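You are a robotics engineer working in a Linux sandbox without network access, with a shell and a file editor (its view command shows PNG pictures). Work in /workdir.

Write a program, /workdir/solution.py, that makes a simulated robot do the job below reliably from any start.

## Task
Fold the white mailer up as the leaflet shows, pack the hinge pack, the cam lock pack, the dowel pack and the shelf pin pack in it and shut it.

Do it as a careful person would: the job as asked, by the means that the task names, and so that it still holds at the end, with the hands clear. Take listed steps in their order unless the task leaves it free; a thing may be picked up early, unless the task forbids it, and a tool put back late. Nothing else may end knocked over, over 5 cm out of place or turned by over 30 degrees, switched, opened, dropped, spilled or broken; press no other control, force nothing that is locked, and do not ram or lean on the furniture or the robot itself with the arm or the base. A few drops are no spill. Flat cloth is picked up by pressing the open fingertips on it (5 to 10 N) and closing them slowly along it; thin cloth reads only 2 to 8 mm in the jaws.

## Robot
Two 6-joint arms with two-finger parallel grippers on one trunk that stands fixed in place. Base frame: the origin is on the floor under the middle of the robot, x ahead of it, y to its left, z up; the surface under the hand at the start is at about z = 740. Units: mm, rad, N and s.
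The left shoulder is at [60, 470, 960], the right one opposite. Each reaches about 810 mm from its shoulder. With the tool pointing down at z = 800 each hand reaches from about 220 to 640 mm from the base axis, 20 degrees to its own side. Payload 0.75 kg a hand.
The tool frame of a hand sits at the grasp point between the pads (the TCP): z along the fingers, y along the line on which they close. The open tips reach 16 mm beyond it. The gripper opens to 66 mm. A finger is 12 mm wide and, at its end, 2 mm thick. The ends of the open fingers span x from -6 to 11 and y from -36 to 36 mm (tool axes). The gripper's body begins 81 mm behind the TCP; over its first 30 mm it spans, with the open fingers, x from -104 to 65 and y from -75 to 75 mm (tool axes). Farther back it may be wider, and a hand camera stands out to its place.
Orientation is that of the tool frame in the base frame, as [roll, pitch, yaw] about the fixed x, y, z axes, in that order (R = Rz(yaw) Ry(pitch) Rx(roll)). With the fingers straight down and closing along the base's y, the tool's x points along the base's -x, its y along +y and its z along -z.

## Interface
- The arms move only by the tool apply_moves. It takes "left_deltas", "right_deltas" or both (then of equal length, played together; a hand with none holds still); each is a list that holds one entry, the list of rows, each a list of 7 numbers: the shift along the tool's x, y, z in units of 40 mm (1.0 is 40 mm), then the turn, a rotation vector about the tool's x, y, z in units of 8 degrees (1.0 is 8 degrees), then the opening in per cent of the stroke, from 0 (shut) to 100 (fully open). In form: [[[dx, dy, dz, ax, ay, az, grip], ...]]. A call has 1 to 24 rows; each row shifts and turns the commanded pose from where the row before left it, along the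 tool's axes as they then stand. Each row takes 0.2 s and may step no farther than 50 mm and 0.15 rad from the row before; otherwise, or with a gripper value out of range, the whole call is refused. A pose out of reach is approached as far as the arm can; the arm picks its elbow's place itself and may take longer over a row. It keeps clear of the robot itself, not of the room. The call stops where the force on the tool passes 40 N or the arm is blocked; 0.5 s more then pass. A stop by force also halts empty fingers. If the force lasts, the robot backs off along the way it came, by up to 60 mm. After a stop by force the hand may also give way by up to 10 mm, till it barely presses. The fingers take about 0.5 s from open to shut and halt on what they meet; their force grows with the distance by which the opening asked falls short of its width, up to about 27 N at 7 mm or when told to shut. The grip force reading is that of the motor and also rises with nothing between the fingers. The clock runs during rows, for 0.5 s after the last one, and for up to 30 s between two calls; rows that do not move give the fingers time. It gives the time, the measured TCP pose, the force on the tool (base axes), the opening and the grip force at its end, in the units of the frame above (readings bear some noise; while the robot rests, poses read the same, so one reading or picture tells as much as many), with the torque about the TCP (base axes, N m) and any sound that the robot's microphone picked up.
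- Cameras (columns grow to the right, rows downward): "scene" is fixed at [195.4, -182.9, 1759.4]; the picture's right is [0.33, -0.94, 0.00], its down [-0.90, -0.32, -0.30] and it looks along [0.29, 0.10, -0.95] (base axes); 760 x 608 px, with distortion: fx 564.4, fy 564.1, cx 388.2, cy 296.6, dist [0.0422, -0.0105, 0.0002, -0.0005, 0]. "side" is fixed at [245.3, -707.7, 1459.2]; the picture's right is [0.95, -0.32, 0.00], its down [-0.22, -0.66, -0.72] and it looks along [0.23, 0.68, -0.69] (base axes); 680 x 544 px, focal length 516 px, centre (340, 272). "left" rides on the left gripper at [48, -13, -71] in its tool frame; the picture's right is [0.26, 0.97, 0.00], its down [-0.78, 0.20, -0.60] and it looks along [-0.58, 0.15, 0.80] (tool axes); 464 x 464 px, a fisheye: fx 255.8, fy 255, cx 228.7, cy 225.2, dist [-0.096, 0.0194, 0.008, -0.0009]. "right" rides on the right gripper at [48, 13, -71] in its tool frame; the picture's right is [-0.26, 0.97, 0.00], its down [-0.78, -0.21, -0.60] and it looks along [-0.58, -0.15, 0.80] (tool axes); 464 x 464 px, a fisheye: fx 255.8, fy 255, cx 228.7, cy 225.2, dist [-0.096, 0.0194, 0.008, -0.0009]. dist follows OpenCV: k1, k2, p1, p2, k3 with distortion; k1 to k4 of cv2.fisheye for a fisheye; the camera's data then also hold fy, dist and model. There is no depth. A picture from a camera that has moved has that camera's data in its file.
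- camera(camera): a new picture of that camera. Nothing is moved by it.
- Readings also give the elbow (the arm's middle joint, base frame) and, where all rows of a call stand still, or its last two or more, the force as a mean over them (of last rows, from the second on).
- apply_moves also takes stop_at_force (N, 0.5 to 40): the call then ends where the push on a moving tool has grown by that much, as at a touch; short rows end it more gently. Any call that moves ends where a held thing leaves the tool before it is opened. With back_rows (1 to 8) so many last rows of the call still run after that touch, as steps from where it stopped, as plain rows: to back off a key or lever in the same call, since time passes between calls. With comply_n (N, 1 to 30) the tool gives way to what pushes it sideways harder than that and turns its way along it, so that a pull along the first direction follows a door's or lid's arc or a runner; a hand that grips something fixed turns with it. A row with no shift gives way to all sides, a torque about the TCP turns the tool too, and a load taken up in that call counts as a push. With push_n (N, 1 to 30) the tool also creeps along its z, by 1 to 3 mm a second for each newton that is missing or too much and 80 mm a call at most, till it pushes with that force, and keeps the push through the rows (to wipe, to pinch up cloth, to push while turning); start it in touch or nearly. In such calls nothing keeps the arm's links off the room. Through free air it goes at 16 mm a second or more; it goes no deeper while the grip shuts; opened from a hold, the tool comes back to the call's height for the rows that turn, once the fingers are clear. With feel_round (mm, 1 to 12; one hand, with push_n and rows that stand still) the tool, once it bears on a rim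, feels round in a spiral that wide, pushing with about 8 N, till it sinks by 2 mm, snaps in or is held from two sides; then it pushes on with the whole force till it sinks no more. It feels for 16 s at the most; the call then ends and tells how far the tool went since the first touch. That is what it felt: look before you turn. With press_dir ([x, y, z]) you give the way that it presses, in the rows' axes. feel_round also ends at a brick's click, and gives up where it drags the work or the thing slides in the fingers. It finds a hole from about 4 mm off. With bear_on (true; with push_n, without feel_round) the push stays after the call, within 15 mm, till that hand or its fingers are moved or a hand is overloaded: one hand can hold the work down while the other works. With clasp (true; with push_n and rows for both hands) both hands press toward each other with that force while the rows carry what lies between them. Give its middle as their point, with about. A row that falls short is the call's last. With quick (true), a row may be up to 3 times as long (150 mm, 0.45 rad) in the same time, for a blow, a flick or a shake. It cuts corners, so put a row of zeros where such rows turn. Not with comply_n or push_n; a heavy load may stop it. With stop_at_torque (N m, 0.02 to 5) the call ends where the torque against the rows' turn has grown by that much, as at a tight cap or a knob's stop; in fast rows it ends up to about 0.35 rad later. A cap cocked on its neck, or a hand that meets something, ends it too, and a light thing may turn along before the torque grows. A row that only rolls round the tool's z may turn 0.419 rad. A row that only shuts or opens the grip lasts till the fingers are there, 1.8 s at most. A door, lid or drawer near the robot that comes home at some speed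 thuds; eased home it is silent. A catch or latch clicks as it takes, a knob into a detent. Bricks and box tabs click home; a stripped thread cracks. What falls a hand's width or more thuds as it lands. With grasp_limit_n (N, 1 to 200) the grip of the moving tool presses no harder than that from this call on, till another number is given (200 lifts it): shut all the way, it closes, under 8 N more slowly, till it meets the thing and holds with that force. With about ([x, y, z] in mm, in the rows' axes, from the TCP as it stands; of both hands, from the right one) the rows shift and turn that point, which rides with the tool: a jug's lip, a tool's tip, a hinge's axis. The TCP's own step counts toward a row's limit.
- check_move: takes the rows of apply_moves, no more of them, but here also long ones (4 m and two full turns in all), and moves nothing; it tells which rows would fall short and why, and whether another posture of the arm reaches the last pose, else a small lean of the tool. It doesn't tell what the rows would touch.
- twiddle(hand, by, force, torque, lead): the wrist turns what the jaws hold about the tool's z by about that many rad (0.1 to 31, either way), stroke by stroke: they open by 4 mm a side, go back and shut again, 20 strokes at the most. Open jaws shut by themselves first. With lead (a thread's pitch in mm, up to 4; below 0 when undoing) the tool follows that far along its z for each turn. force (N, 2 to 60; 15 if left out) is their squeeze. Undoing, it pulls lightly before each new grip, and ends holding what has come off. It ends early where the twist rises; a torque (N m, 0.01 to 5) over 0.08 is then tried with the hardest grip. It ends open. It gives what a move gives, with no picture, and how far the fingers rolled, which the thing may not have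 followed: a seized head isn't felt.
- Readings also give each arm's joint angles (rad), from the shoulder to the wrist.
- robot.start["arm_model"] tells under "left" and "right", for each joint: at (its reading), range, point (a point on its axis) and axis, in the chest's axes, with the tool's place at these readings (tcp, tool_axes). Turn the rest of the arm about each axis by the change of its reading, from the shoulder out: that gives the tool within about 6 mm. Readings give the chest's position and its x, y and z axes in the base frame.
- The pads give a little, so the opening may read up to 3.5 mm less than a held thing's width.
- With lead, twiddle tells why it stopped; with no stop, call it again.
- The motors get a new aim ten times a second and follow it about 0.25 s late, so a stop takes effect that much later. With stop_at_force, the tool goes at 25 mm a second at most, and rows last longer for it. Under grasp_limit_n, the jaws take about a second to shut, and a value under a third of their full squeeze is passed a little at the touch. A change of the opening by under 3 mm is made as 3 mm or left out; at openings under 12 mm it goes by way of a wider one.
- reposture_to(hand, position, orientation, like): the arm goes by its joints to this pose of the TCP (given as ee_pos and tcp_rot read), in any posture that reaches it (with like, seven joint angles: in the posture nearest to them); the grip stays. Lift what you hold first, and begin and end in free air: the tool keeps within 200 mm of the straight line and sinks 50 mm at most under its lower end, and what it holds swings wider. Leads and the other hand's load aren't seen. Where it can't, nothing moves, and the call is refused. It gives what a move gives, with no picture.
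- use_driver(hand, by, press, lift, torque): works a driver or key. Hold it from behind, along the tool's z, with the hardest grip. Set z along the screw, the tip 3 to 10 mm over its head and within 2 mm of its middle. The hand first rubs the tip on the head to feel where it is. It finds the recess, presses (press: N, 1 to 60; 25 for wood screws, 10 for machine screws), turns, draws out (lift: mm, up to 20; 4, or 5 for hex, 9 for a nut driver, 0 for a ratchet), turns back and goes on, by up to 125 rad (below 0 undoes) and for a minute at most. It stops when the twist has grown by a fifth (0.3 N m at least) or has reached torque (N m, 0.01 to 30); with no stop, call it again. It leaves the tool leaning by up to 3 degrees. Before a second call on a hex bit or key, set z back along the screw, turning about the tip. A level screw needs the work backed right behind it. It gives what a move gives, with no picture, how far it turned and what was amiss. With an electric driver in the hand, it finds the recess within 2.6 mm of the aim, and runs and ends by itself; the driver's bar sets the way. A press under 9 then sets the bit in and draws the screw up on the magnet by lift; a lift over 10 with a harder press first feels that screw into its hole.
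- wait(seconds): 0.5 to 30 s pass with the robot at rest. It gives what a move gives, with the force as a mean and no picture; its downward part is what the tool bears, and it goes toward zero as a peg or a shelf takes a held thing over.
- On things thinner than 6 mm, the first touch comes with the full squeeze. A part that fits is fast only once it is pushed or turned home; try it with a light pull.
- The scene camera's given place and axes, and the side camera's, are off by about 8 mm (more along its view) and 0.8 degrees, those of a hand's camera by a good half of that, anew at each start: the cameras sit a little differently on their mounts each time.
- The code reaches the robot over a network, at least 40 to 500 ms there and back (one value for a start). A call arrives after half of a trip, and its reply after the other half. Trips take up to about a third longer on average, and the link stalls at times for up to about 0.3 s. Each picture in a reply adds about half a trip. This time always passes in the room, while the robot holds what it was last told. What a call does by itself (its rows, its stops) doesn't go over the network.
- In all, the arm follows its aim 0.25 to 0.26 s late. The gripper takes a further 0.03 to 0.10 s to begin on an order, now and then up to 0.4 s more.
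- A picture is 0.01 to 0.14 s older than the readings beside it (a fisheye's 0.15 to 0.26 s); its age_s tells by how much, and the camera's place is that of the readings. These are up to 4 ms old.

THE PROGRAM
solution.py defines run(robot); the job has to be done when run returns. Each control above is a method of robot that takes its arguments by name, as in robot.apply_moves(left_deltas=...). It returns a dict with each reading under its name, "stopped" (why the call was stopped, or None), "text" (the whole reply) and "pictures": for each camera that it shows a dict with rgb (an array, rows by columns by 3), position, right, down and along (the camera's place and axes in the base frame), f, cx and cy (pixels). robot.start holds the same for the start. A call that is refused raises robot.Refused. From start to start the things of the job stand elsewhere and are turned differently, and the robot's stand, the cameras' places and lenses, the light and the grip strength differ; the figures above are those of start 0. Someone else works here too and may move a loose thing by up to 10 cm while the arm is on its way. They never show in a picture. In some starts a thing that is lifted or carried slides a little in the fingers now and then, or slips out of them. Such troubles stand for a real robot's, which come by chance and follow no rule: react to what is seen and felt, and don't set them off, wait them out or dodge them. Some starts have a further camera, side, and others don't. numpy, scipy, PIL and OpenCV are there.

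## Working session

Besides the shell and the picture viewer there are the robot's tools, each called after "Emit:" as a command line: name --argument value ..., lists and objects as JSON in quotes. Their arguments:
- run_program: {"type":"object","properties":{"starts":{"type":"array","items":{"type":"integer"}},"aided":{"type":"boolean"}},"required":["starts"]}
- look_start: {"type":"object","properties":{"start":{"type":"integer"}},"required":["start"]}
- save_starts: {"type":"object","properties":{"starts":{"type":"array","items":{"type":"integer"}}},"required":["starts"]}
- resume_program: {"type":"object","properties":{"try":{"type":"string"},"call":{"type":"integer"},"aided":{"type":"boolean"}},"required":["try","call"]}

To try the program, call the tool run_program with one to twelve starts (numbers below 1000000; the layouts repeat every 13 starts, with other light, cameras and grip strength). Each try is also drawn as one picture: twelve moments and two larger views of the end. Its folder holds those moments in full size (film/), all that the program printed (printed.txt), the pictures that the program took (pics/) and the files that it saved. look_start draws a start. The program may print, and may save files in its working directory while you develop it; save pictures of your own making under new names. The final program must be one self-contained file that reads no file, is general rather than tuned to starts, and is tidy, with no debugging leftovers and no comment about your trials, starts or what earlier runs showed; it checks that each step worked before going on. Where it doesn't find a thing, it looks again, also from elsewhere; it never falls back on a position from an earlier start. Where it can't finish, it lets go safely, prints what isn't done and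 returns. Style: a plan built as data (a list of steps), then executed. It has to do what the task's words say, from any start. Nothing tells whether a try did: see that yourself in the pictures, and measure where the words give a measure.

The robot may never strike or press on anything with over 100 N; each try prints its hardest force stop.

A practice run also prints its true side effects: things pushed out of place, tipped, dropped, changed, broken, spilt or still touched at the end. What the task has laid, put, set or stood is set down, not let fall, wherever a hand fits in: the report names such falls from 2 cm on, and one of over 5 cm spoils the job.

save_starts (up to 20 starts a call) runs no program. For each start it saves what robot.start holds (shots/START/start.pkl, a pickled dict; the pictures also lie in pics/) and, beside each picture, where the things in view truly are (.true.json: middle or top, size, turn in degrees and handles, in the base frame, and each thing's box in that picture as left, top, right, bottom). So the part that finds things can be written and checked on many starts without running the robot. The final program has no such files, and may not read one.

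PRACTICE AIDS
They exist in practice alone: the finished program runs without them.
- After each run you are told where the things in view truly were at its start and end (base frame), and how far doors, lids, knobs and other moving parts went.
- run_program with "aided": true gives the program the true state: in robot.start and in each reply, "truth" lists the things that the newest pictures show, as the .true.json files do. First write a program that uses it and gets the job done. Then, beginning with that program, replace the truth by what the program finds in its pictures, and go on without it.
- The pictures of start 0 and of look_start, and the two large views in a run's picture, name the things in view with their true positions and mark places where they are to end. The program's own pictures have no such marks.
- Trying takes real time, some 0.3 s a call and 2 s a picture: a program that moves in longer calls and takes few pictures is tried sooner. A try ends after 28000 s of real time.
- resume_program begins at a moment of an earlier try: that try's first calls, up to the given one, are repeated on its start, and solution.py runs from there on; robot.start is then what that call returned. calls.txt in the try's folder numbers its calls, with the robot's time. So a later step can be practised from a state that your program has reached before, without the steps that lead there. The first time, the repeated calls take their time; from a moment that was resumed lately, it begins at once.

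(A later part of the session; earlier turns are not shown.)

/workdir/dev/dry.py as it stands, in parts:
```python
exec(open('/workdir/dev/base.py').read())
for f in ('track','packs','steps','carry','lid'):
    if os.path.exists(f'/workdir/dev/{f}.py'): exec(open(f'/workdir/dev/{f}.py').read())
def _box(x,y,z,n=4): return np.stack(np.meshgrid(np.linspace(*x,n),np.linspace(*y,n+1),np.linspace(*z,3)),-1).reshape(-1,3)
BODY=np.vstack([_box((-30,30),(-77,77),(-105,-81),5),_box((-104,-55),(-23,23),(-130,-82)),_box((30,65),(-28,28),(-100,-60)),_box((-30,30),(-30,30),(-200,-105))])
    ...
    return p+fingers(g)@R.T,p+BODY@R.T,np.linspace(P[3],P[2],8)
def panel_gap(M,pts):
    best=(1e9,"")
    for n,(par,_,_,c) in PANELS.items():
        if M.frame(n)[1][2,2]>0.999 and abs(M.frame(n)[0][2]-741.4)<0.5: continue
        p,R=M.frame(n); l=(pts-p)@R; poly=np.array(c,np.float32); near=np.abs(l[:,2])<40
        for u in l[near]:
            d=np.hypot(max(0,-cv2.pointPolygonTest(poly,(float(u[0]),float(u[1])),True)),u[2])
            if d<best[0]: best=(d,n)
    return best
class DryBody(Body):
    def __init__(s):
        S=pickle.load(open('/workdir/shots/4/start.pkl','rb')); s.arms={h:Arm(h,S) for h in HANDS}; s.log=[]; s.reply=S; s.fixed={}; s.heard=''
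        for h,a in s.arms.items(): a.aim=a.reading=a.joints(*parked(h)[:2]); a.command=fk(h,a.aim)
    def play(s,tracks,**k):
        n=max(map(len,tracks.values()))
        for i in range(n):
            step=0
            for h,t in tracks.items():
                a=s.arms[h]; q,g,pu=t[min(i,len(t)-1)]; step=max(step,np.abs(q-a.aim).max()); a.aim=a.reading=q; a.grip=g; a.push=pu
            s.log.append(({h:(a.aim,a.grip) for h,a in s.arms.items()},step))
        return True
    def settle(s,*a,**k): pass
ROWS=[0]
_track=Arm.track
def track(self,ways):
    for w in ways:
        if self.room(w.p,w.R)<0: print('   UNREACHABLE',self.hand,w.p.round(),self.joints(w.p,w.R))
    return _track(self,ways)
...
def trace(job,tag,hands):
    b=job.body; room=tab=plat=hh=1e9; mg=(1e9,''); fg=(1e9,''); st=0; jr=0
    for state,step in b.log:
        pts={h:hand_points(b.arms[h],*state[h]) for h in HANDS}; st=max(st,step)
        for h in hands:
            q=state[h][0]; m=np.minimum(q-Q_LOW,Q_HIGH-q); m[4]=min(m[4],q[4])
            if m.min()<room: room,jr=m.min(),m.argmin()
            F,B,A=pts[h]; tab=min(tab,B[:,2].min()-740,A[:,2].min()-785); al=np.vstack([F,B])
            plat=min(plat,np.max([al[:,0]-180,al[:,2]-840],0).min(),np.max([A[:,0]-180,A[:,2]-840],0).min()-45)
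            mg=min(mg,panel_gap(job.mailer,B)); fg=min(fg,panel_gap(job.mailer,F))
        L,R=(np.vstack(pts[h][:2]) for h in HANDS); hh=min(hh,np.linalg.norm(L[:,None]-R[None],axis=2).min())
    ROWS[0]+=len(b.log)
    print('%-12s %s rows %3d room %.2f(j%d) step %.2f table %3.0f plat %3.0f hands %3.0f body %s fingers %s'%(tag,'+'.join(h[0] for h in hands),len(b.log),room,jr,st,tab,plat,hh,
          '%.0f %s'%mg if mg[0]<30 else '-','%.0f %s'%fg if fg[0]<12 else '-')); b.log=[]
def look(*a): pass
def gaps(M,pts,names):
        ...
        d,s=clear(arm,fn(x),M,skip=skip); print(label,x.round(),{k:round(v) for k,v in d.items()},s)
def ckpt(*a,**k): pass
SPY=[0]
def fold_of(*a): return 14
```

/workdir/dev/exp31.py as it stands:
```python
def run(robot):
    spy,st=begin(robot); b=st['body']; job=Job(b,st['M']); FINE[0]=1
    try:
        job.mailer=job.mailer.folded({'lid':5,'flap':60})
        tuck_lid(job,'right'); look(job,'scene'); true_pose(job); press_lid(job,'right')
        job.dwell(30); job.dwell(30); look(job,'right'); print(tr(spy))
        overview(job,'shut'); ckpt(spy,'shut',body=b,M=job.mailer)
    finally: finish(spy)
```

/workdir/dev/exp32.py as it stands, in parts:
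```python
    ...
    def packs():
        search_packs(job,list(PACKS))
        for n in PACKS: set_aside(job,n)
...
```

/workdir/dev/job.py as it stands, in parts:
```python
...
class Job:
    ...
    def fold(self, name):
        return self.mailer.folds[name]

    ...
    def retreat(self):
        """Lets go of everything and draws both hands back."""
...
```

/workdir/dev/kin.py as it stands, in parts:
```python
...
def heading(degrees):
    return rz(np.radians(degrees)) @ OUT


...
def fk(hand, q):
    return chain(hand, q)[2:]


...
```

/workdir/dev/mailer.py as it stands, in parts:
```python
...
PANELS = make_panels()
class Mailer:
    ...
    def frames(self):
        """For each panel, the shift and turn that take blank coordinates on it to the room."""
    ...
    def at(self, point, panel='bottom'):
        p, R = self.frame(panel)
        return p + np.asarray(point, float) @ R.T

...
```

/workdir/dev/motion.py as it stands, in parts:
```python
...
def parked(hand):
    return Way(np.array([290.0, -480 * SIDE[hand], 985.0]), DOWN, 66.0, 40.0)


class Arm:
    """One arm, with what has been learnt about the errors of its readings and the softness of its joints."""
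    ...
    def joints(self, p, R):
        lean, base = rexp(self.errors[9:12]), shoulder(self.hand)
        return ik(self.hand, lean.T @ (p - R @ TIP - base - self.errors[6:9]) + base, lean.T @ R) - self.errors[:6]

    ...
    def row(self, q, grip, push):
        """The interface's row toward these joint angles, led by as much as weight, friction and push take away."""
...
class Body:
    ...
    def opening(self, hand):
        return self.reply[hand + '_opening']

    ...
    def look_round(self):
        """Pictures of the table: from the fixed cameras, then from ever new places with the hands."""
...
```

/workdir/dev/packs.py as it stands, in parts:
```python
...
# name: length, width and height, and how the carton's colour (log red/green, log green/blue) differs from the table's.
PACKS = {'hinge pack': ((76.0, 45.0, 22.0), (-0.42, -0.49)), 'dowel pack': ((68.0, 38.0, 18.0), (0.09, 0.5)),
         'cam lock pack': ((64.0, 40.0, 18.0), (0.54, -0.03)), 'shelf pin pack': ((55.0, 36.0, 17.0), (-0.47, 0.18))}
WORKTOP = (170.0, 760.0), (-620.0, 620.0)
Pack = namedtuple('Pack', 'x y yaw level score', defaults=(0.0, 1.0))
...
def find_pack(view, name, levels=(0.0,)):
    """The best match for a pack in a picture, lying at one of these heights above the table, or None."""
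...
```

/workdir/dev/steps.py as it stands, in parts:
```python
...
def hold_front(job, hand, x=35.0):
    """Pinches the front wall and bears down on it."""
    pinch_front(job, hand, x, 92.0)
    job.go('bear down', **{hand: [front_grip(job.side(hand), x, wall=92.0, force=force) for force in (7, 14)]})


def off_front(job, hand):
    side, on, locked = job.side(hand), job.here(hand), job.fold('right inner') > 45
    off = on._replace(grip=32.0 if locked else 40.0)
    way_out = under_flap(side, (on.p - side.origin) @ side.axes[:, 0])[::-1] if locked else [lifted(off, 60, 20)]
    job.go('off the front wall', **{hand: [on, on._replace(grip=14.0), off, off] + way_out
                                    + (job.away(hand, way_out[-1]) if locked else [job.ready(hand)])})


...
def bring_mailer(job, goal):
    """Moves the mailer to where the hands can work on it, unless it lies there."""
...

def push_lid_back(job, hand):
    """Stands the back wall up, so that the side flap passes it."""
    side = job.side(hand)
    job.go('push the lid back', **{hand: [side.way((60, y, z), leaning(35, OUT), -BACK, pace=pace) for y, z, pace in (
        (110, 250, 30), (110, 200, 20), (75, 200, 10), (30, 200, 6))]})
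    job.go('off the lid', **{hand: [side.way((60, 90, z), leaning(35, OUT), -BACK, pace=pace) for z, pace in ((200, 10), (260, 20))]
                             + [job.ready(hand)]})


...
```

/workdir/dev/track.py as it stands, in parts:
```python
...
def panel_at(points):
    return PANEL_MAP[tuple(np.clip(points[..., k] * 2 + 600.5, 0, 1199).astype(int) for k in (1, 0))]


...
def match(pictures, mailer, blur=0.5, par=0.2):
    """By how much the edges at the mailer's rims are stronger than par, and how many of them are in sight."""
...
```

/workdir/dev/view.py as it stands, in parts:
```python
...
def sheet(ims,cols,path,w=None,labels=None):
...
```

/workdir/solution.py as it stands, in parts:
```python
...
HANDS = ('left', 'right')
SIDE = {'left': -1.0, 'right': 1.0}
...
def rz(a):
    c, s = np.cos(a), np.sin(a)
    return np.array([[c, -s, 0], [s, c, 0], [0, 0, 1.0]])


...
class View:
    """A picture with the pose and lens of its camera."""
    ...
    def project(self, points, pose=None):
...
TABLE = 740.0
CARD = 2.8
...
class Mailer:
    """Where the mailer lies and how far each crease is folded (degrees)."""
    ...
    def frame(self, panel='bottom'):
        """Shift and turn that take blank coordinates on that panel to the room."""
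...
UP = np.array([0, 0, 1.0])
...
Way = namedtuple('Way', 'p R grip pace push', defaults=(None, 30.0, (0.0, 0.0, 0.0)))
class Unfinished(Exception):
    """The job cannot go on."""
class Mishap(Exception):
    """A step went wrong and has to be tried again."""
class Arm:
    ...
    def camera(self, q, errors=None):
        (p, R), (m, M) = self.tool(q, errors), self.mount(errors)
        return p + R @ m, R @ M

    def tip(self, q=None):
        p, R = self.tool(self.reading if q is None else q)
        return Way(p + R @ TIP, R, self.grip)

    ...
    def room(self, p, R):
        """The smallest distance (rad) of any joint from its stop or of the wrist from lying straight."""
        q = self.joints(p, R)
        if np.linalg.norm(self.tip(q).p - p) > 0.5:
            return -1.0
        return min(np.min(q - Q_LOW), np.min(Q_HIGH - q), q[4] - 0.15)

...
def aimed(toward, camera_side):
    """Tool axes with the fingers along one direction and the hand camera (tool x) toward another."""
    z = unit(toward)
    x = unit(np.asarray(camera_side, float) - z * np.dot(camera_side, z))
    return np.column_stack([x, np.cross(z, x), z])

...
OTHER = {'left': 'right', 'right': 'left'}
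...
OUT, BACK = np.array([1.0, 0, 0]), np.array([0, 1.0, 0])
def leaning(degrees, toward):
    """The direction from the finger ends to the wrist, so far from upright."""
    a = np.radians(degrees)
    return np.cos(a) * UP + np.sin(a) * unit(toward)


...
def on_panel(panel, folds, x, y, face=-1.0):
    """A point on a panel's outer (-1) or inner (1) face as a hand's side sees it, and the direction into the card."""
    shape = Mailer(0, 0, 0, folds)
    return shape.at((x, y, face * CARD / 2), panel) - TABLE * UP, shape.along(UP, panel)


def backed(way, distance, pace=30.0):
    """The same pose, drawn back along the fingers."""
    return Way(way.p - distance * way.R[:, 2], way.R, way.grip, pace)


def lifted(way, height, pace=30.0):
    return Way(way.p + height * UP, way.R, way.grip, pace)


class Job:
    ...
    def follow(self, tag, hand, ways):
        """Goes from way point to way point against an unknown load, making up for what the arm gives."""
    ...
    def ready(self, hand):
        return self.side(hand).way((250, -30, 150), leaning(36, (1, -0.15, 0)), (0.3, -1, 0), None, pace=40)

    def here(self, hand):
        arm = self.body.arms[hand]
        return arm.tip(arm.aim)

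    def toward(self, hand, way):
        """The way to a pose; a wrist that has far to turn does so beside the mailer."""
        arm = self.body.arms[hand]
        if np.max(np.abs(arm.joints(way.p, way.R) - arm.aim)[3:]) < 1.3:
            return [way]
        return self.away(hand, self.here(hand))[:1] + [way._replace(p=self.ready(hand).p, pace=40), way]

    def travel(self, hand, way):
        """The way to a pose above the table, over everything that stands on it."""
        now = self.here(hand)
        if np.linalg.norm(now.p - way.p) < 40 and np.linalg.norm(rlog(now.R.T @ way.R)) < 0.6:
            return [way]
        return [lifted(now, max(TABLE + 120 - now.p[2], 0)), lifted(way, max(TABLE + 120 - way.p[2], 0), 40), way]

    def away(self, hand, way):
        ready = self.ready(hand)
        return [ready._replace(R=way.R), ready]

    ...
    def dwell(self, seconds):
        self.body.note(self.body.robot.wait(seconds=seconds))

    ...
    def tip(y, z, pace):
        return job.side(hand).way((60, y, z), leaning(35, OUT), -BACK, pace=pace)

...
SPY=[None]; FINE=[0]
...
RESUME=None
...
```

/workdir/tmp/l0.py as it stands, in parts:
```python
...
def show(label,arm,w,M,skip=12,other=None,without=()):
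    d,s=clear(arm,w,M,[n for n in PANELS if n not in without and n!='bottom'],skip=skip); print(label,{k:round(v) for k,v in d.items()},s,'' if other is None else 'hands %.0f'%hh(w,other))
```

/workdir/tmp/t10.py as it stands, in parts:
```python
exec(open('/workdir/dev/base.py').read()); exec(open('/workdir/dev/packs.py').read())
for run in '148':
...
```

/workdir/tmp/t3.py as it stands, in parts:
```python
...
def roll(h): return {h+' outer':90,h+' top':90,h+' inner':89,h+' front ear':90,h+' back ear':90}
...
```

```bash
cd /workdir/dev; rm -f exp31.py exp32.py
cat > carry.py <<'E'

# ---------------------------------------------------------------- handling the packs
PACK_LEAN, PACK_BITE, CLEARLY_SEEN = 20.0, 7.0, 0.55
HAND_CORNERS = np.array([(-104, 0, -96), (65, 0, -76), (30, 77, -97), (30, -77, -97), (-30, 77, -97), (-30, -77, -97)])


def hand_for(pack):
    return 'left' if pack.y > 0 else 'right'


def corners_of(name, pack):
    length, width, _ = PACKS[name][0]
    return np.array([(u * length / 2, v * width / 2, 0) for u in (-1, 0, 1) for v in (-1, 1)]) @ rz(pack.yaw).T + (pack.x, pack.y, 0)


def search_packs(job, *names):
    """Looks for packs on the table, from ever new places, till each has been seen clearly."""
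    found = {}
    for view in job.body.look_round():
        for name in names:
            pack = find_pack(view, name)
            if pack and (name not in found or pack.score > found[name].score):
                found[name] = pack
        if all(name in found and found[name].score > CLEARLY_SEEN for name in names):
            break
    for name in names:
        job.packs[name] = found.get(name)


def pack_grip(name, pack, yaw, lean):
    """The open jaws round a pack, with the hand camera toward one of its ends and the wrist leaning to the other.
    At the longest stretch they take it by its near end."""
    ahead = rz(yaw) @ OUT
    point = np.array([pack.x, pack.y, TABLE + pack.level + PACK_BITE]) + (18.0 if lean < -40 else 0.0) * ahead
    return Way(point, aimed(-leaning(lean, -ahead), ahead), min(PACKS[name][0][1] + 20, 66.0), 10.0)


def ease_of(arm, way):
    """How much room (about rad) a grip and the way down to it leave to the joints' stops and the robot's platform."""
    corners = way.p + HAND_CORNERS @ way.R.T
    platform = np.min(np.maximum(corners[:, 0] - 181, corners[:, 2] - 839)) / 100
    return min(arm.room(way.p, way.R), arm.room(way.p + 70 * UP, way.R), platform, 0.3)


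def choose_grip(job, name, leans):
    """The first lean at which a pack is within easy reach, and the better of its two ends."""
    pack = job.packs[name]
    arm = job.body.arms[hand_for(pack)]
    for lean in leans:
        ease, yaw = max((ease_of(arm, pack_grip(name, pack, yaw, lean)), yaw) for yaw in (pack.yaw, pack.yaw + np.pi))
        if ease > 0.05:
            return yaw, lean
    return None


def holds(job, hand, name):
    return -5 < job.body.opening(hand) - PACKS[name][0][1] < 3


def take_pack(job, name, leans):
    """Looks at a pack from just above, grips and lifts it. Gives the hand, and the pack's place and the lean of that grip."""
    for _ in range(4):
        pack = job.packs[name]
        choice = pack and choose_grip(job, name, leans)
        if not choice:
            break
        hand, (yaw, lean) = hand_for(pack), choice
        above = lifted(pack_grip(name, pack, yaw, lean), 55, 15)
        job.go('over the pack', **{hand: job.travel(hand, above) + [above] * 2})
        seen = find_pack(job.body.look(hand), name)
        if seen is None or seen.score < 0.5:
            search_packs(job, name)
            continue
        turn = (seen.yaw - yaw + np.pi / 2) % np.pi - np.pi / 2
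        job.packs[name] = seen = seen._replace(yaw=yaw + turn)
        if np.hypot(seen.x - pack.x, seen.y - pack.y) < 15 and abs(turn) < 0.25:
            around = pack_grip(name, seen, seen.yaw, lean)
            shut = around._replace(grip=0.0)
            job.go('grip', **{hand: [lifted(around, 30, 10), around, around] + [shut] * 4 + [lifted(shut, 12, 6)]})
            if holds(job, hand, name):
                return hand, seen, lean
            job.go('off the pack', **{hand: [around, around, above]})
    raise Mishap('the %s could not be picked up' % name)


def carry_pack(job, hand, name, origin, ways, goal):
    """Carries the held pack along the way points and sets it down. Where the way is blocked, it is put back."""
    ways = [way._replace(grip=0.0) for way in ways]

    def set_down(way):
        shut = way._replace(grip=0.0)
        job.go('set down', **{hand: [lifted(shut, 8, 10), lifted(shut, 0, 3)] + [shut._replace(push=-3 * UP)] * 2})
        job.go('let go', **{hand: [way._replace(grip=PACKS[name][0][1] + 9)] * 3})

    try:
        job.go('carry', **{hand: ways})
    except Mishap:
        if holds(job, hand, name):
            nearest = np.argmin([np.linalg.norm(way.p - job.here(hand).p) for way in ways])
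            job.go('carry back', **{hand: ways[nearest::-1]})
            set_down(origin)
        raise
    if not holds(job, hand, name):
        raise Mishap('the %s slipped out of the fingers' % name)
    set_down(goal)


def in_the_way(name, pack):
    """Whether a pack lies where the blank or the hands pass low over the table."""
    x, y, _ = np.abs(corners_of(name, pack).T)
    return bool(np.any((x < 635) & (y < 292) | (np.abs(x - 335) < 50) & (y < 378)))


def free_spot(job, hand, name, lean):
    """The nearest place that is out of the way and where the held pack is easy to take again."""
    pack, arm = job.packs[name], job.body.arms[hand]
    others = [other for key, other in job.packs.items() if key != name and other]
    spots = [Pack(x, -y * SIDE[hand], pack.yaw + turn) for x in range(280, 581, 20) for y in range(320, 481, 20)
             for turn in np.radians(np.arange(-90, 91, 30))]
    for spot in sorted(spots, key=lambda s: np.hypot(s.x - pack.x, s.y - pack.y) + 30 * abs(s.yaw - pack.yaw)):
        if (not any(in_the_way(name, spot._replace(x=spot.x + dx, y=spot.y + 10 * SIDE[hand])) for dx in (-8, 8))
                and all(np.hypot(spot.x - other.x, spot.y - other.y) > 105 for other in others)
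                and ease_of(arm, pack_grip(name, spot, spot.yaw, lean)) > 0.15
                and max(ease_of(arm, pack_grip(name, spot, spot.yaw + turn, PACK_LEAN)) for turn in (0, np.pi)) > 0.25):
            return spot
    return pack


def set_aside(job, name):
    """Moves a pack to a better place on the table."""
    hand, pack, lean = take_pack(job, name, [5, PACK_LEAN, -15, 35, -30, -45])
    job.packs[name] = spot = free_spot(job, hand, name, lean)
    origin, goal = (pack_grip(name, place, place.yaw, lean) for place in (pack, spot))
    carry_pack(job, hand, name, origin, [lifted(origin, 32, 10), lifted(goal, 32, 20)], goal)
    job.go('off the pack', **{hand: [lifted(job.here(hand), 55, 15)]})


def lies_aside(job, name):
    return bool(job.packs[name] and not in_the_way(name, job.packs[name]) and choose_grip(job, name, [PACK_LEAN]))


def make_room(job):
    for name in PACKS:
        if job.packs[name] and not lies_aside(job, name):
            set_aside(job, name)


def stow_pack(job, name, place):
    """Sets a pack down in the tray: on the floor at this x of the blank, or on the pack of this name."""
    if job.packs[name] and not choose_grip(job, name, [PACK_LEAN]):
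        set_aside(job, name)
    hand, pack, lean = take_pack(job, name, [PACK_LEAN])
    side, origin = job.side(hand), pack_grip(name, pack, pack.yaw, lean)
    x, level = (job.stowed[place].x, job.stowed[place].level + PACKS[place][0][2]) if place in PACKS else (place, CARD)
    x *= SIDE[hand]

    def way(x, y, z, pace):
        return side.way((x, y, z), leaning(lean, -BACK), BACK, None, pace=pace)

    into = [way(200, -22, 92, 15), way(x, -22, 92, 20), way(x, -8, 68, 10)]
    goal = way(x, 3, level + PACK_BITE, 10)
    carry_pack(job, hand, name, origin, [lifted(origin, 47, 12), way(330, -22, 54, 25), way(230, -22, 54, 25), *into, lifted(goal, 12, 10)], goal)
    job.go('out of the tray', **{hand: into[:0:-1] + job.away(hand, goal)})


def in_tray(job, name, pack):
    """A pack in the blank's coordinates, if it lies clear of the tray's walls."""
    p, R = job.mailer.frame()
    x, y, _ = (np.array([pack.x, pack.y, 0]) - p) @ R
    pack = pack._replace(x=x, y=y, yaw=pack.yaw - job.mailer.yaw)
    return pack if np.all(np.abs(corners_of(name, pack)[:, :2]) < (88, 56)) else None
E
cat > lid.py <<'E'

# ---------------------------------------------------------------- shutting the lid
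def bend_wing(job, hand):
    """Pushes a wing of the lid so far round that it springs back to square."""
    side = job.side(hand)

    def behind(angle, force, pace=9.0):
        lid = job.fold('lid') + force * 3.6 * np.cos(np.radians(angle * 0.9))
        point, normal = on_panel('right wing', {**job.mailer.folds, 'lid': lid, 'right wing': angle}, 87.5 + 43, 115.3 + 66)
        turn = np.interp(angle, (0, 45, 90, 160), (20, 0, -10, -34))
        return side.way(point, leaning(70, heading(turn)), -BACK, pace=pace, press=normal, force=force)

    first, upto = job.fold(hand + ' wing') - 26, 156 + 5 * job.attempt
    hold_front(job, OTHER[hand])
    job.go('behind the wing', **{hand: job.toward(hand, backed(behind(first, 0), 70, 40)) + [behind(first, 0, 20)]})
    job.go('bend the wing', **{hand: [behind(a, 3.0) for a in (0, 25, 50, 75, 100, 120, 140, upto) if a > first]})
    job.dwell(6)
    job.go('ease off', **{hand: [behind(a, 0, 14) for a in (140, 115, 90, 70)] + [backed(behind(70, 0), 70), job.ready(hand)]})
    off_front(job, OTHER[hand])


def bend_flap(job, hand):
    """Pinches the tuck flap by its corner and turns it over."""
    side, first = job.side(hand), job.fold('flap')

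    def pinch(angle, grip=0.0, pace=10.0):
        folds = {**job.mailer.folds, 'flap': angle}
        along = Mailer(0, 0, 0, folds).along(BACK, 'flap')
        return side.way(on_panel('flap', folds, 54, 225.5 + 17, 0.0)[0], 0.47 * along + 0.88 * OUT, along, grip, pace=pace)

    hold_front(job, OTHER[hand])
    job.go('pinch the flap', **{hand: job.toward(hand, backed(pinch(first, 40), 100, 30)) + [pinch(first, 40, 15)] * 2 + [pinch(first)] * 3})
    job.go('bend the flap', sliding=True, **{hand: [pinch(a, pace=20) for a in (20, 40, 60, 80, 94 + 4 * job.attempt) if a > first]})
    job.dwell(4)
    job.go('ease off', sliding=True, **{hand: [pinch(a, pace=30) for a in (75, 52)] + [pinch(52, 24)] * 3})
    job.go('off the flap', **{hand: [backed(pinch(52, 24), 70, 15)] + job.away(hand, pinch(52))})
    off_front(job, OTHER[hand])


def tuck_lid(job, hand, x=-28.0):
    """The jaws go over the lid's front crease: one finger steers the tuck flap in while the other brings the lid down."""
    side = job.side(hand)

    def jaws(point, finger, lean, grip, push):
        wrist = leaning(lean, -BACK) + 0.3 * OUT
        way = side.way(point, wrist, np.cross(wrist, leaning(90 + lean, -BACK)), grip, finger, 7.0)
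        return way._replace(push=side.axes @ (0.0, *push))

    def on_flap(lid, flap, push=(0.0, 0.0)):
        lean = lid - np.degrees(np.arccos((29 * np.sin(np.radians(flap)) + 2) / 42))
        return jaws(on_panel('flap', {'back': 90, 'lid': lid, 'flap': flap}, x, 225.5 + 29)[0], -BACK, max(lean, 0), 42.0, push)

    def on_lid(lid, lean, grip, force):
        point, normal = on_panel('lid', {'back': 90, 'lid': lid}, x, 225.5 - 40)
        return jaws(point, BACK, lean, grip, force * normal[1:])

    first = on_flap(job.fold('lid'), job.fold('flap'))
    over = lifted(first, 22, 30)
    job.go('over the flap', **{hand: job.toward(hand, over._replace(p=over.p + side.axes @ (190, -20, 0))) + [over, lifted(first, 6, 10)]})
    job.follow('steer the flap in', hand, [on_flap(*pose) for pose in (
        (10, 68), (18, 77, (0, -1)), (27, 86, (0, -2)), (36, 95, (0, -2)), (44, 104, (2, -3)), (50, 112, (3, -3)), (55, 117, (3, -3)),
        (60, 118, (3, -3)), (65, 116, (3, -3)), (69, 112, (2, -3))) if pose[0] > job.fold('lid')])
    job.follow('bring the lid down', hand, [on_lid(70, 20, 54, 5), on_lid(71, 16, 66, 6), on_lid(76, 10, 66, 7), on_lid(80, 6, 66, 8)])
    job.go('off the lid', **{hand: [lifted(job.here(hand), 6, 4), lifted(job.here(hand), 75, 12), job.ready(hand)]})


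def press_lid(job, hand):
    side, lid = job.side(hand), job.fold('lid')

    def on_lid(angle, force):
        point = on_panel('lid', {'back': 90, 'lid': angle}, 20, 225.5 - 16)[0]
        return side.way(point, leaning(12, OUT), -BACK, pace=6, press=-UP, force=force)

    job.go('over the lid', **{hand: job.toward(hand, lifted(on_lid(lid, 0), 40)) + [lifted(on_lid(lid, 0), 6, 12)]})
    job.follow('press the lid home', hand, [on_lid(angle, force + job.attempt) for angle, force in ((82, 2), (87, 3), (90, 4), (90.5, 4))])
    job.dwell(8)
    job.go('off the lid', **{hand: [lifted(job.here(hand), 4, 4), lifted(job.here(hand), 60, 20), job.ready(hand)]})
    job.dwell(10)
E
cat > plan.py <<'E'

# ---------------------------------------------------------------- checking
def mailer_found(job):
    return job.mailer is not None


def packs_found(job):
    return all(job.packs.get(name) for name in PACKS)


def room_made(job):
    search_packs(job, *PACKS)
    job.observe()
    return all(lies_aside(job, name) for name in PACKS)


def folded(job, folds):
    """folds: for each crease that has been worked on, the angle to hope for and the least that will do."""
    job.observe({name: usual for name, (usual, _) in folds.items()})
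    return all(least is None or job.fold(name) >= least for name, (_, least) in folds.items())


def stowed(job, name):
    levels = [CARD] + [pack.level + PACKS[other][0][2] for other, pack in job.stowed.items() if pack.level == CARD]
    seen = [pack and in_tray(job, name, pack) for pack in (find_pack(view, name, levels) for view in job.observe())]
    seen = [pack for pack in seen if pack and pack.score > 0.45]
    if seen:
        job.stowed[name] = max(seen, key=lambda pack: pack.score)
    else:
        search_packs(job, name)
    return bool(seen)


# ---------------------------------------------------------------- the plan
# A step: what it does, where the mailer has to lie for it, the action and the check, each with its arguments.
Step = namedtuple('Step', 'what place action check')
ATTEMPTS = 4
PLAN = [
    Step('find the mailer', None, (calibrate,), (mailer_found,)),
    Step('find the packs', None, (search_packs, *PACKS), (packs_found,)),
    Step('make room', None, (make_room,), (room_made,)),
    Step('raise the front wall', ASKEW, (raise_front, 'left'), (folded, {'front': (48, 30), 'left front ear': (18, None)})),
    Step('set the front wall upright', ASKEW, (set_front, 'left'), (folded, {'front': (84, 76), 'left front ear': (-18, None)})),
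    Step('raise the back wall', ASKEW, (raise_back, 'right'), (folded, {'back': (82, 72), 'lid': (9, None)})),
    *[Step('turn the %s ears in' % hand, SQUARE, (turn_ears, hand), (folded, {
        hand + ' front ear': (80, 62), hand + ' back ear': (80, 62), 'front': (80, None), 'back': (78, None)})) for hand in HANDS],
    *[Step('roll the %s side wall' % hand, SQUARE, (roll_side, hand), (folded, {
        hand + ' outer': (90, 84), hand + ' top': (90, 80), hand + ' inner': (89, 80), hand + ' front ear': (90, None),
        hand + ' back ear': (90, None), 'front': (89, None), 'back': (89, None), 'lid': (7, None)})) for hand in HANDS],
    *[Step('pack the ' + name, SQUARE, (stow_pack, name, place), (stowed, name)) for name, place in (
        ('hinge pack', -28.0), ('cam lock pack', 30.0), ('dowel pack', 'hinge pack'), ('shelf pin pack', 'cam lock pack'))],
    Step('fold the left wing', SQUARE, (bend_wing, 'left'), (folded, {'left wing': (95, 88)})),
    Step('fold the tuck flap', SQUARE, (bend_flap, 'right'), (folded, {'flap': (52, 42)})),
    Step('fold the right wing', SQUARE, (bend_wing, 'right'), (folded, {'right wing': (95, 88)})),
    Step('tuck the lid in', None, (tuck_lid, 'right'), (folded, {'lid': (80, 68), 'flap': (98, 84)})),
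    Step('press the lid shut', None, (press_lid, 'right'), (folded, {'lid': (90, 88), 'flap': (90, None)})),
]


def carry_out(job, step):
    """Tries a step till its check holds."""
    (action, *arguments), (check, *wanted) = step.action, step.check
    for job.attempt in range(ATTEMPTS):
        try:
            if step.place:
                bring_mailer(job, step.place)
            action(job, *arguments)
        except Mishap as mishap:
            print('Trouble while trying to %s: %s.' % (step.what, mishap))
            job.retreat()
        if check(job, *wanted):
            return
    raise Unfinished('it did not work in %d attempts' % ATTEMPTS)


def run(robot):
    job = Job(robot)
    for number, step in enumerate(PLAN):
        try:
            carry_out(job, step)
        except (Mishap, Unfinished) as trouble:
            with suppress(Mishap):
                job.retreat()
            print('Could not %s: %s.' % (step.what, trouble))
            print('Not done: %s.' % '; '.join(step.what for step in PLAN[number:]))
            return
    print('The mailer is folded, packed and shut.')
E
python3 - <<'E'
import re
s=open('/workdir/dev/packs.py').read()
s=s.replace("""PACKS = {'hinge pack': ((76.0, 45.0, 22.0), (-0.42, -0.49)), 'dowel pack': ((68.0, 38.0, 18.0), (0.09, 0.5)),
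         'cam lock pack': ((64.0, 40.0, 18.0), (0.54, -0.03)), 'shelf pin pack': ((55.0, 36.0, 17.0), (-0.47, 0.18))}""",
"""PACKS = {'hinge pack': ((76.0, 45.0, 22.0), (-0.42, -0.49)), 'cam lock pack': ((64.0, 40.0, 18.0), (0.54, -0.03)),
         'dowel pack': ((68.0, 38.0, 18.0), (0.09, 0.5)), 'shelf pin pack': ((55.0, 36.0, 17.0), (-0.47, 0.18))}""")
open('/workdir/dev/packs.py','w').write(s)
s=open('/workdir/dev/steps.py').read()
s=s.replace("push_lid_back","stand_back_up").replace("'push the lid back'","'stand the back wall up'").replace('"""Stands the back wall up, so that the side flap passes it."""','"""Pushes the lid forward till the back wall stands upright, so that the rolled wall can pass it."""')
open('/workdir/dev/steps.py','w').write(s)
E
cat > devrt.py <<'E'

# development runtime (not part of the final program)
import pickle, base64, time, zlib, traceback
np.set_printoptions(suppress=True,precision=1,linewidth=200)
say=print; LOGF=[None]; SPY=[None]; FINE=[0]; LAST=['']
def print(*a):
    if LOGF[0] is None: LOGF[0]=open('log.txt','w')
    LAST[0]=' '.join(map(str,a)); LOGF[0].write(LAST[0]+'\n'); LOGF[0].flush()
NAMES={'front wall':'front','back wall':'back','lid':'lid','tuck flap':'flap',**{h+a:h+b for h in HANDS for a,b in ((' front ear',' front ear'),(' back ear',' back ear'),(' outer wall',' outer'),(' wall top',' top'),(' inner wall',' inner'),(' lid wing',' wing'))}}
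def short(k): return k if k in('lid','flap','front','back') else ''.join(w[0] for w in k.split())
class Spy:
    def __init__(s,robot,n=0): s.r=robot; s.n=n; s.start=robot.start; s.Refused=robot.Refused; s.truth={}; s.all={}; s.job=None; s.tag=''; s.time=0
    def __getattr__(s,k):
        f=getattr(s.r,k)
        def g(**a):
            r=f(**a); s.n+=1; s.time=r.get('time',s.time)
            if r.get('truth') is not None: s.truth={t['name'].replace('white mailer ',''):t for t in r['truth']}; s.all.update(s.truth)
            if k=='camera' and s.job is not None:
                c=a['camera']; b=s.job.body; pic=dict(r['pictures'][c]); pic['rgb']=cv2.imencode('.png',pic['rgb'])[1]
                pickle.dump(dict(n=s.n,tag=s.tag,cam=c,pic=pic,truth=s.truth,pose=b.arms[c].camera(b.arms[c].reading) if c in HANDS else b.fixed[c],mailer=flat(s.job.mailer),
                    tips={h:tuple(b.arms[h].tip()) for h in HANDS},open={h:b.reply[h+'_opening'] for h in HANDS}),open('pics.pkl','ab'))
            elif k!='camera' and k!='check_move':
                extra=[l for l in r['text'].splitlines() if not re.match(r"^(time|(left|right)_(ee_pos|tcp_rot|ft_force|mean force|torque|opening|grip_force|joint angles|elbow)|(left|right) joints allow a turn about the tool's z of|chest position|chest axes|stops so far): [-0-9.,\[\] e]*$",l)]
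                extra=[l for l in extra if not l.startswith('stops so far')]
                if extra: print('   [%d]'%s.n,extra)
            return r
        return g
def flat(o):
    if isinstance(o,Way): return ('@Way',[flat(v) for v in o])
    if isinstance(o,Pack): return ('@Pack',list(o))
    if isinstance(o,dict): return {k:flat(v) for k,v in o.items()}
    if isinstance(o,list): return [flat(v) for v in o]
    if type(o).__name__ in('Body','Arm','Mailer','Job'): return ('@'+type(o).__name__,flat(o.__dict__))
    return o
def unflat(o):
    if isinstance(o,tuple) and len(o)==2 and isinstance(o[0],str) and o[0][0]=='@':
        C=globals()[o[0][1:]]
        if C in (Way,Pack): return C(*[unflat(v) for v in o[1]])
        x=C.__new__(C); x.__dict__.update(unflat(o[1])); return x
    if isinstance(o,dict): return {k:unflat(v) for k,v in o.items()}
    if isinstance(o,list): return [unflat(v) for v in o]
    return o
def ckpt(job,number):
    b=job.body; r,rep=b.robot,b.reply; b.robot=None; b.reply={k:v for k,v in rep.items() if k not in('pictures','truth')}
    open('ck_%s.pkl'%number,'wb').write(zlib.compress(pickle.dumps(dict(n=SPY[0].n,job=flat(job),done=number)))); b.robot,b.reply=r,rep
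def tr(T=None):
    T=SPY[0].truth if T is None else T; m=T.get('white mailer')
    return (('M[%d %d %d] %d t%s '%(*m['centre'],m['yaw'],m['tilt'])) if m else '')+' '.join(('%s=%.1f' if FINE[0] else '%s=%.0f')%(short(NAMES[k]),t['now']) for k,t in sorted(T.items()) if k in NAMES and (abs(t['now'])>1.6))
def rep(job,tag,hands):
    b=job.body; p,R=job.mailer.frame(); s=''
    for h in hands:
        a=b.arms[h]; t=a.tip().p
        s+=' | %s %s e%s F%s o%.0f'%(h[0],(R.T@(t-p)+[0,0,CARD/2]).round(),(R.T@(t-a.tip(a.aim).p)).round(),(R.T@np.array(b.reply[h+'_ft_force'])).round(),b.reply[h+'_opening'])
    print('%d %s%s  %s'%(SPY[0].n,tag,re.sub(r'\.(?=[\] ])','',s),tr()))
def look(job,*cams): return [job.body.look(c) for c in cams if c in HANDS or c in job.body.fixed]
PEEK={}
_go=Job.go
def go(job,doing,**moves):
    try: _go(job,doing,**moves)
    finally:
        if doing!='look': rep(job,doing,[h for h in HANDS if h in moves])
    if doing in PEEK: SPY[0].tag=doing; look(job,*PEEK[doing])
Job.go=go
_follow=follow_mailer
def follow_mailer(views,before,hopes,*a):
    t=time.process_time(); M,c=_follow(views,before,hopes,*a); T=SPY[0].all; m=T.get('white mailer'); s=''
    if m: s='off(%.0f %.0f %.1f)'%(M.x-m['centre'][0],M.y-m['centre'][1],np.degrees(M.yaw)-m['yaw'])+(' TILT%d'%m['tilt'] if m['tilt'] else '')
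    tf={NAMES[k]:t['now'] for k,t in T.items() if k in NAMES}
    s+=' '+' '.join('%s=%.0f%s'%(short(k),f,'' if k not in tf else '/%.0f%s'%(tf[k],'!' if abs(f-tf[k])>7 else '')) for k,f in M.folds.items() if k in hopes or abs(f-tf.get(k,f))>7)
    print('  see %d c%.2f M(%.0f %.0f %.0f) %s'%(SPY[0].n,c,M.x,M.y,np.degrees(M.yaw),s)); return M,c
_observe=Job.observe
def observe(job,hopes=None):
    SPY[0].all={}; SPY[0].tag='see'; r=_observe(job,hopes); SPY[0].tag=''; return r
Job.observe=observe
def begin(robot):
    if RESUME:
        c=pickle.loads(zlib.decompress(base64.b64decode(RESUME))); spy=Spy(robot,c['n']); job=unflat(c['job']); job.body.robot=spy; first=c['done']+1
    else:
        spy=Spy(robot); job=Job(spy); first=0
    spy.job=job; SPY[0]=spy; return job,first
def packs_text(job):
    T=SPY[0].all; s=''
    for n,p in job.packs.items():
        if n in job.stowed: p=job.stowed[n]; s+=' %s:IN(%.0f %.0f %.0f l%.0f s%.2f)'%(n[0],p.x,p.y,np.degrees(p.yaw),p.level,p.score)
        elif p: s+=' %s:(%.0f %.0f %.0f s%.2f)'%(n[0],p.x,p.y,np.degrees(p.yaw),p.score)
        if n in T: s+='T%s%s'%(np.array(T[n]['centre'],int),' TILT' if T[n].get('tilt') else '')
    return s
def run(robot):
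    job,first=begin(robot)
    try:
        for number,step in list(enumerate(PLAN))[first:LAST_STEP+1]:
            carry_out(job,step); ckpt(job,number)
            print('@%d %s: call %d, %d s, attempts %d%s'%(number,step.what,SPY[0].n,SPY[0].time,job.attempt+1,packs_text(job) if 'pack' in step.what or 'room' in step.what else ''))
        after(job)
    except (Mishap,Unfinished) as e:
        print('UNFINISHED at',number,step.what,e)
    except Exception: print(traceback.format_exc())
    say(LAST[0][:200])
def after(job): pass
LAST_STEP=99
E
cat > build.py <<'E'
import sys,pickle,base64,zlib,glob
# usage: build.py final | build.py exp.py [run step]
D='/workdir/dev/'
mods='head kin cam mailer vision track packs motion calib job steps carry lid plan'.split()
src=''.join(open(D+m+'.py').read().strip('\n')+'\n\n\n' for m in mods).rstrip('\n')+'\n'
if sys.argv[1]!='final':
    res=None
    if len(sys.argv)>2:
        f=glob.glob(f'/workdir/runs/{sys.argv[2]}*/ck_{sys.argv[3]}.pkl'); assert len(f)==1,f
        raw=open(f[0],'rb').read(); res=base64.b64encode(raw).decode(); print('resume',f[0].split('/')[-2],'call',pickle.loads(zlib.decompress(raw))['n'])
    src+=open(D+'devrt.py').read()+f'RESUME={res!r}\n'+open(D+sys.argv[1]).read()
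compile(src,'s','exec'); open('/workdir/solution.py','w').write(src); print(len(src.splitlines()),'lines')
E
echo "" > whole.py
cat > base.py <<'E'
import sys,pickle,glob,json,os,zlib
sys.path.insert(0,'/workdir/dev')
for f in 'head kin cam mailer vision track packs motion calib job steps carry lid plan view'.split(): exec(open(f'/workdir/dev/{f}.py').read())
np.set_printoptions(suppress=True,precision=2,linewidth=170)
def unflat(o):
    if isinstance(o,tuple) and len(o)==2 and isinstance(o[0],str) and o[0][0]=='@':
        C=globals()[o[0][1:]]
        if C in (Way,Pack): return C(*[unflat(v) for v in o[1]])
        x=C.__new__(C); x.__dict__.update(unflat(o[1])); return x
    if isinstance(o,dict): return {k:unflat(v) for k,v in o.items()}
    if isinstance(o,list): return [unflat(v) for v in o]
    return o
def folder(run):
    f=glob.glob(f'/workdir/runs/{run}')+glob.glob(f'/workdir/runs/{run}_*'); assert len(f)==1,f; return f[0]
def load_ck(run,n): return unflat(pickle.loads(zlib.decompress(open(folder(run)+f'/ck_{n}.pkl','rb').read()))['job'])
def load_pics(run,a=0,b=10**6):
    f=open(folder(run)+'/pics.pkl','rb'); out=[]
    while True:
        try: p=pickle.load(f)
        except EOFError: return out
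        if a<=p['n']<=b: p['pic']['rgb']=cv2.imdecode(p['pic']['rgb'],1); p['mailer']=unflat(p['mailer']); out.append(p)
E
cat > show.py <<'E'
# usage: show.py run [first last] [w] [cams] -> tmp/s.png ; fixed cameras are cropped round the mailer
exec(open('/workdir/dev/base.py').read())
a=int(sys.argv[2]) if len(sys.argv)>2 else 0; b=int(sys.argv[3]) if len(sys.argv)>3 else 10**6
P=load_pics(sys.argv[1],a,b); w=int(sys.argv[4]) if len(sys.argv)>4 else 400
if len(sys.argv)>5: P=[p for p in P if p['cam'] in sys.argv[5]]
def crop(p):
    im=p['pic']['rgb']
    if p['cam'] in HANDS or w>=600: return im
    u,v=View(p['pic']).project(np.array([370,0,800.])); h=int(p['pic']['f']*0.23)
    return cv2.getRectSubPix(im,(2*h,2*h),(float(u),float(v)))
sheet([crop(p) for p in P],min(len(P),max(1,1600//w)),'/workdir/tmp/s.png',w,['%d %s %s'%(p['n'],p['tag'],p['cam']) for p in P]); print(len(P))
E
cat > pr.py <<'E'
# usage: pr.py run [first last] : compact print of a run's log ; no range: only the summary lines ; 'run' may be a glob ; -b brief
import sys,glob,re
brief='-b' in sys.argv; sys.argv=[a for a in sys.argv if a!='-b']
for f in sorted(glob.glob(f'/workdir/runs/{sys.argv[1]}/log.txt')+glob.glob(f'/workdir/runs/{sys.argv[1]}_*/log.txt')):
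    print('==',f.split('/')[-2]); on=False; L=open(f).read().splitlines()
    for i,l in enumerate(L):
        m=re.match(r'(\d+) ',l)
        if len(sys.argv)>2:
            if m: on=int(sys.argv[2])<=int(m.group(1))<=int(sys.argv[3])
            if on: print(re.sub(r'\[ +','[',re.sub(r'  +',' ',l)).replace('-0 ','0 ').replace('-0]','0]')[:230])
        elif not m:
            if brief and i<len(L)-1 and (l.startswith('@') and 'attempts 1' in l and 'TILT' not in l or 'heard: click' in l or l.startswith('  see') and '!' not in l and 'TILT' not in l and float(l.split()[2][1:])>0.42): continue
            print(re.sub(r'  +',' ',l)[:260])
E
python3 build.py final && python3 -m pyflakes /workdir/solution.py 2>&1 | head; awk 'length>140' /workdir/solution.py | wc -l
```

```text
1758 lines
python3.13: No module named pyflakes
3
```

```bash
cd /workdir/dev; python3 - <<'E'
s=open('dry.py').read()
a=s.index("for f in ('track'"); b=s.index("def _box")
s=s[:a]+s[b:]
a=s.index("class DryBody"); b=s.index("ROWS=[0]")
s=s[:a]+'''class DryBody(Body):
    def __init__(s,robot=None):
        S=pickle.load(open('/workdir/shots/4/start.pkl','rb')); s.arms={h:Arm(h,S) for h in HANDS}; s.log=[]; s.reply=S; s.fixed={}; s.clicks=0; s.width=66
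        for h,a in s.arms.items(): a.aim=a.reading=a.joints(*parked(h)[:2]); a.command=fk(h,a.aim)
    def call(s,control,**k): return None
    def opening(s,hand): return s.width
    def move(s,squeeze=None,sliding=False,**ways):
        tracks={h:s.arms[h].track(p) for h,p in ways.items()}; n=max(map(len,tracks.values())); s.clicks+=1
        for i in range(n):
            step=0
            for h,t in tracks.items():
                a=s.arms[h]; q,g,pu=t[min(i,len(t)-1)]; step=max(step,np.abs(q-a.aim).max()); a.row(q,g,pu); a.reading=q
            s.log.append(({h:(a.aim,a.grip) for h,a in s.arms.items()},step))
Body=DryBody
def _go(job,doing,**moves):
    job.body.move(**moves); trace(job,doing,[h for h in HANDS if h in moves])
Job.go=_go
'''+s[b:]
s=s.replace("def ckpt(*a,**k): pass\nSPY=[0]\ndef fold_of(*a): return 14\n","")
s=s.replace("""    print('%-12s %s rows""","""    if VERBOSE[0] or room<0.03 or tab<6 or plat<3 or hh<12 or mg[0]<4 or st>0.2: print('%-22s %s rows""").replace("ROWS=[0]","ROWS=[0]; VERBOSE=[0]")
open('dry.py','w').write(s)
E
cat > /workdir/tmp/d1.py <<'E'
exec(open('/workdir/dev/dry.py').read())
job=Job(None); job.mailer=Mailer(311,79,np.radians(-127))
job.packs={'hinge pack':Pack(430,450,-0.94),'dowel pack':Pack(420,-240,4.57),'cam lock pack':Pack(457,339,-1.15),'shelf pin pack':Pack(540,-340,2.71)}
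def observe(job,hopes=None):
    job.go('look',**{h:[job.ready(h)._replace(grip=66.)] for h in HANDS}); job.mailer=job.mailer.folded(hopes or {}); return [None]
Job.observe=observe
DryBody.look=lambda s,c:None
CUR=[None]
def find_pack(view,name,levels=None):
    job.body.width=PACKS[name][0][1]
    if levels: 
        x={'h':-28,'d':-28,'c':30,'s':30}[name[0]]; return Pack(*job.mailer.at((x,3,0))[:2],job.mailer.yaw+np.pi/2,levels[{'h':0,'c':0,'d':1,'s':2}[name[0]]])
    return job.packs[name]
def search_packs(*a): pass
for step in PLAN[2:]:
    print('--',step.what); carry_out(job,step)
    if job.attempt: print('attempts',job.attempt)
job.retreat()
print(ROWS)
E
python3 /workdir/tmp/d1.py
```

```text
Still running in the background as job /tmp/bash_jobs.1000/06f4240e14ad (pid 8565).
```

```bash
cat /tmp/bash_jobs.1000/06f4240e14ad/stdout /tmp/bash_jobs.1000/06f4240e14ad/stderr; top -bn1 | head -10
```

```text
top - 13:01:24 up  6:40,  0 users,  load average: 1.09, 0.97, 0.62
Tasks: 83 total, 2 running, 81 sleep, 0 d-sleep, 0 stopped, 0 zombie
%Cpu(s): 46.3 us,  4.9 sy,  0.0 ni, 46.3 id,  0.0 wa,  0.0 hi,  0.0 si,  2.4 st 
MiB Mem :   3984.7 total,   3550.8 free,    410.8 used,    246.7 buff/cache     
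MiB Swap:      0.0 total,      0.0 free,      0.0 used.   3573.9 avail Mem 

  PID USER      PR  NI    VIRT    RES    SHR S  %CPU  %MEM     TIME+ COMMAND
 8569 agent     20   0  502544 105848  52688 R  94.0   2.6   9:45.75 python3.13
    1 root      10 -10   66812  14408  10132 S   0.0   0.4   0:49.69 process_a+
    2 root      20   0       0      0      0 S   0.0   0.0   0:00.00 kthreadd
```

```bash
kill -- -$(cat /tmp/bash_jobs.1000/06f4240e14ad/pid); cd /workdir; sed -i '1i import faulthandler; faulthandler.dump_traceback_later(40,exit=True)' tmp/d1.py; python3 -u tmp/d1.py 2>&1 | tail -30
```

```text
-- make room
-- raise the front wall
Timeout (0:00:40)!
Thread 0x00007fe9e04fc780 (most recent call first):
  File "<string>", line 63 in frames
  File "<string>", line 68 in frame
  File "<string>", line 16 in panel_gap
  File "<string>", line 55 in trace
  File "<string>", line 37 in _go
  File "<string>", line 97 in catch_ear
  File "<string>", line 109 in raise_front
  File "<string>", line 67 in carry_out
  File "/workdir/tmp/d1.py", line 17 in <module>
```

```bash
cd /workdir; python3 - <<'E'
s=open('dev/dry.py').read()
a=s.index("def panel_gap"); b=s.index("class DryBody")
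s=s[:a]+'''_FR={}
def panel_gap(M,pts):
    if _FR.get('M') is not M: _FR['M']=M; _FR['F']=M.frames()
    best=(1e9,"")
    for n,(p,R) in _FR['F'].items():
        if R[2,2]>0.999 and abs(p[2]-741.4)<0.5: continue
        l=(pts-p)@R; l=l[np.abs(l[:,2])<30]
        if not len(l): continue
        a=np.array(PANELS[n][3],float); e=np.roll(a,-1,0)-a
        u=l[:,None,:2]-a; t=np.clip((u*e).sum(2)/(e*e).sum(1),0,1); d=np.linalg.norm(u-t[...,None]*e,axis=2).min(1)
        d=np.hypot(np.where(panel_at(l)==PANEL_NAMES.index(n),0,d),l[:,2]).min()
        if d<best[0]: best=(d,n)
    return best
'''+s[b:]
s=s.replace("hh=min(hh,np.linalg.norm(L[:,None]-R[None],axis=2).min())","hh=min(hh,cdist(L,R).min())")
open('dev/dry.py','w').write(s)
E
sed -i 's/later(40/later(400/' tmp/d1.py; time python3 -u tmp/d1.py 2>&1 | tail -80
```

```text
-- make room
-- raise the front wall
lift the front wall    l rows 277 room 0.36(j1) step 0.18 table  21 plat  37 hands   9 body - fingers 0 left front ear
-- set the front wall upright
-- raise the back wall
under the lid          r rows 291 room 0.18(j1) step 0.21 table  17 plat  58 hands  15 body 8 front fingers -
-- turn the left ears in
pinch the front wall   l rows 287 room 0.08(j5) step 0.19 table  44 plat  31 hands  66 body 0 flap fingers 0 front
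-- turn the right ears in
-- roll the left side wall
stand the back wall up r rows 653 room 0.39(j5) step 0.20 table  12 plat  25 hands  31 body 7 right wing fingers 0 front
off the lid            r rows  16 room 0.69(j1) step 0.23 table 180 plat  97 hands 110 body - fingers 1 flap
-- roll the right side wall
pinch the front wall   l rows 198 room 0.33(j5) step 0.15 table  79 plat  45 hands 211 body 0 flap fingers 0 left inner
press the wall home    r rows 289 room 0.33(j5) step 0.17 table  16 plat  45 hands  31 body 0 flap fingers 0 right front ear
away                   r rows  27 room 0.33(j5) step 0.15 table 129 plat  78 hands 263 body 1 flap fingers -
-- pack the hinge pack
-- pack the cam lock pack
out of the tray        l rows 265 room 0.25(j1) step 0.22 table  63 plat  32 hands 114 body 16 lid fingers 9 left top
-- pack the dowel pack
out of the tray        r rows 129 room 0.29(j1) step 0.21 table  63 plat  32 hands 116 body 14 lid fingers -
-- pack the shelf pin pack
-- fold the left wing
-- fold the tuck flap
-- fold the right wing
behind the wing        r rows 571 room 0.15(j5) step 0.19 table  63 plat  24 hands  45 body 0 flap fingers 0 flap
-- tuck the lid in
over the flap          r rows 151 room 0.21(j3) step 0.27 table  77 plat  75 hands  45 body 28 right wing fingers 0 right wing
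steer the flap in      r rows  15 room 0.40(j1) step 0.04 table 186 plat 116 hands 132 body 0 flap fingers 0 flap
steer the flap in      r rows   3 room 0.51(j1) step 0.02 table 170 plat 101 hands 129 body 1 flap fingers 1 flap
steer the flap in      r rows   4 room 0.51(j1) step 0.02 table 158 plat  91 hands 128 body 1 flap fingers 0 flap
steer the flap in      r rows   3 room 0.53(j1) step 0.02 table 149 plat  84 hands 126 body 0 flap fingers 0 flap
steer the flap in      r rows   4 room 0.54(j1) step 0.03 table 139 plat  75 hands 125 body 0 flap fingers 0 flap
steer the flap in      r rows   7 room 0.56(j1) step 0.02 table 128 plat  62 hands 124 body 1 flap fingers 0 flap
steer the flap in      r rows   8 room 0.57(j1) step 0.02 table 119 plat  50 hands 124 body 0 flap fingers 4 flap
bring the lid down     r rows   3 room 0.58(j1) step 0.02 table 118 plat  48 hands 125 body 0 flap fingers 6 front
bring the lid down     r rows   5 room 0.58(j1) step 0.02 table 119 plat  48 hands 124 body 0 flap fingers 8 flap
bring the lid down     r rows   7 room 0.56(j1) step 0.02 table 121 plat  49 hands 123 body 0 flap fingers 8 flap
bring the lid down     r rows   4 room 0.54(j1) step 0.02 table 122 plat  55 hands 122 body 0 flap fingers 9 flap
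off the lid            r rows  19 room 0.54(j1) step 0.11 table 125 plat  59 hands 122 body 0 flap fingers 0 flap
-- press the lid shut
[32674]
real	1m8.490s
user	1m8.122s
sys	0m0.060s
```

```bash
cd /workdir; python3 - <<'E'
s=open('dev/dry.py').read()
s=s.replace("else '-')); b.log=[]","else '-'))\n    b.log=[]")
open('dev/dry.py','w').write(s)
E
time python3 -u tmp/d1.py 2>&1 | grep -v "^--\|steer\|bring the lid"| tail -80
```

```text
lift the front wall    l rows  13 room 0.59(j1) step 0.02 table  28 plat  44 hands   9 body - fingers 9 left front ear
under the lid          r rows  19 room 0.18(j1) step 0.21 table  17 plat  74 hands 160 body - fingers -
stand the back wall up r rows  24 room 0.63(j1) step 0.20 table 190 plat 110 hands 108 body - fingers 0 flap
off the lid            r rows  16 room 0.69(j1) step 0.23 table 180 plat  97 hands 110 body - fingers 1 flap
press the wall home    r rows  74 room 0.33(j5) step 0.07 table 129 plat  60 hands 215 body 0 flap fingers -
away                   r rows  27 room 0.33(j5) step 0.15 table 129 plat  78 hands 263 body 1 flap fingers -
out of the tray        l rows  39 room 0.27(j1) step 0.22 table  75 plat  39 hands 114 body 18 lid fingers -
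out of the tray        r rows  37 room 0.31(j1) step 0.21 table  96 plat  41 hands 116 body 17 lid fingers -
over the flap          r rows  23 room 0.38(j1) step 0.27 table 186 plat 101 hands 149 body - fingers 2 flap
off the lid            r rows  19 room 0.54(j1) step 0.11 table 125 plat  59 hands 122 body 0 flap fingers 0 flap
[3301]
real	0m8.922s
user	0m9.032s
sys	0m0.061s
```

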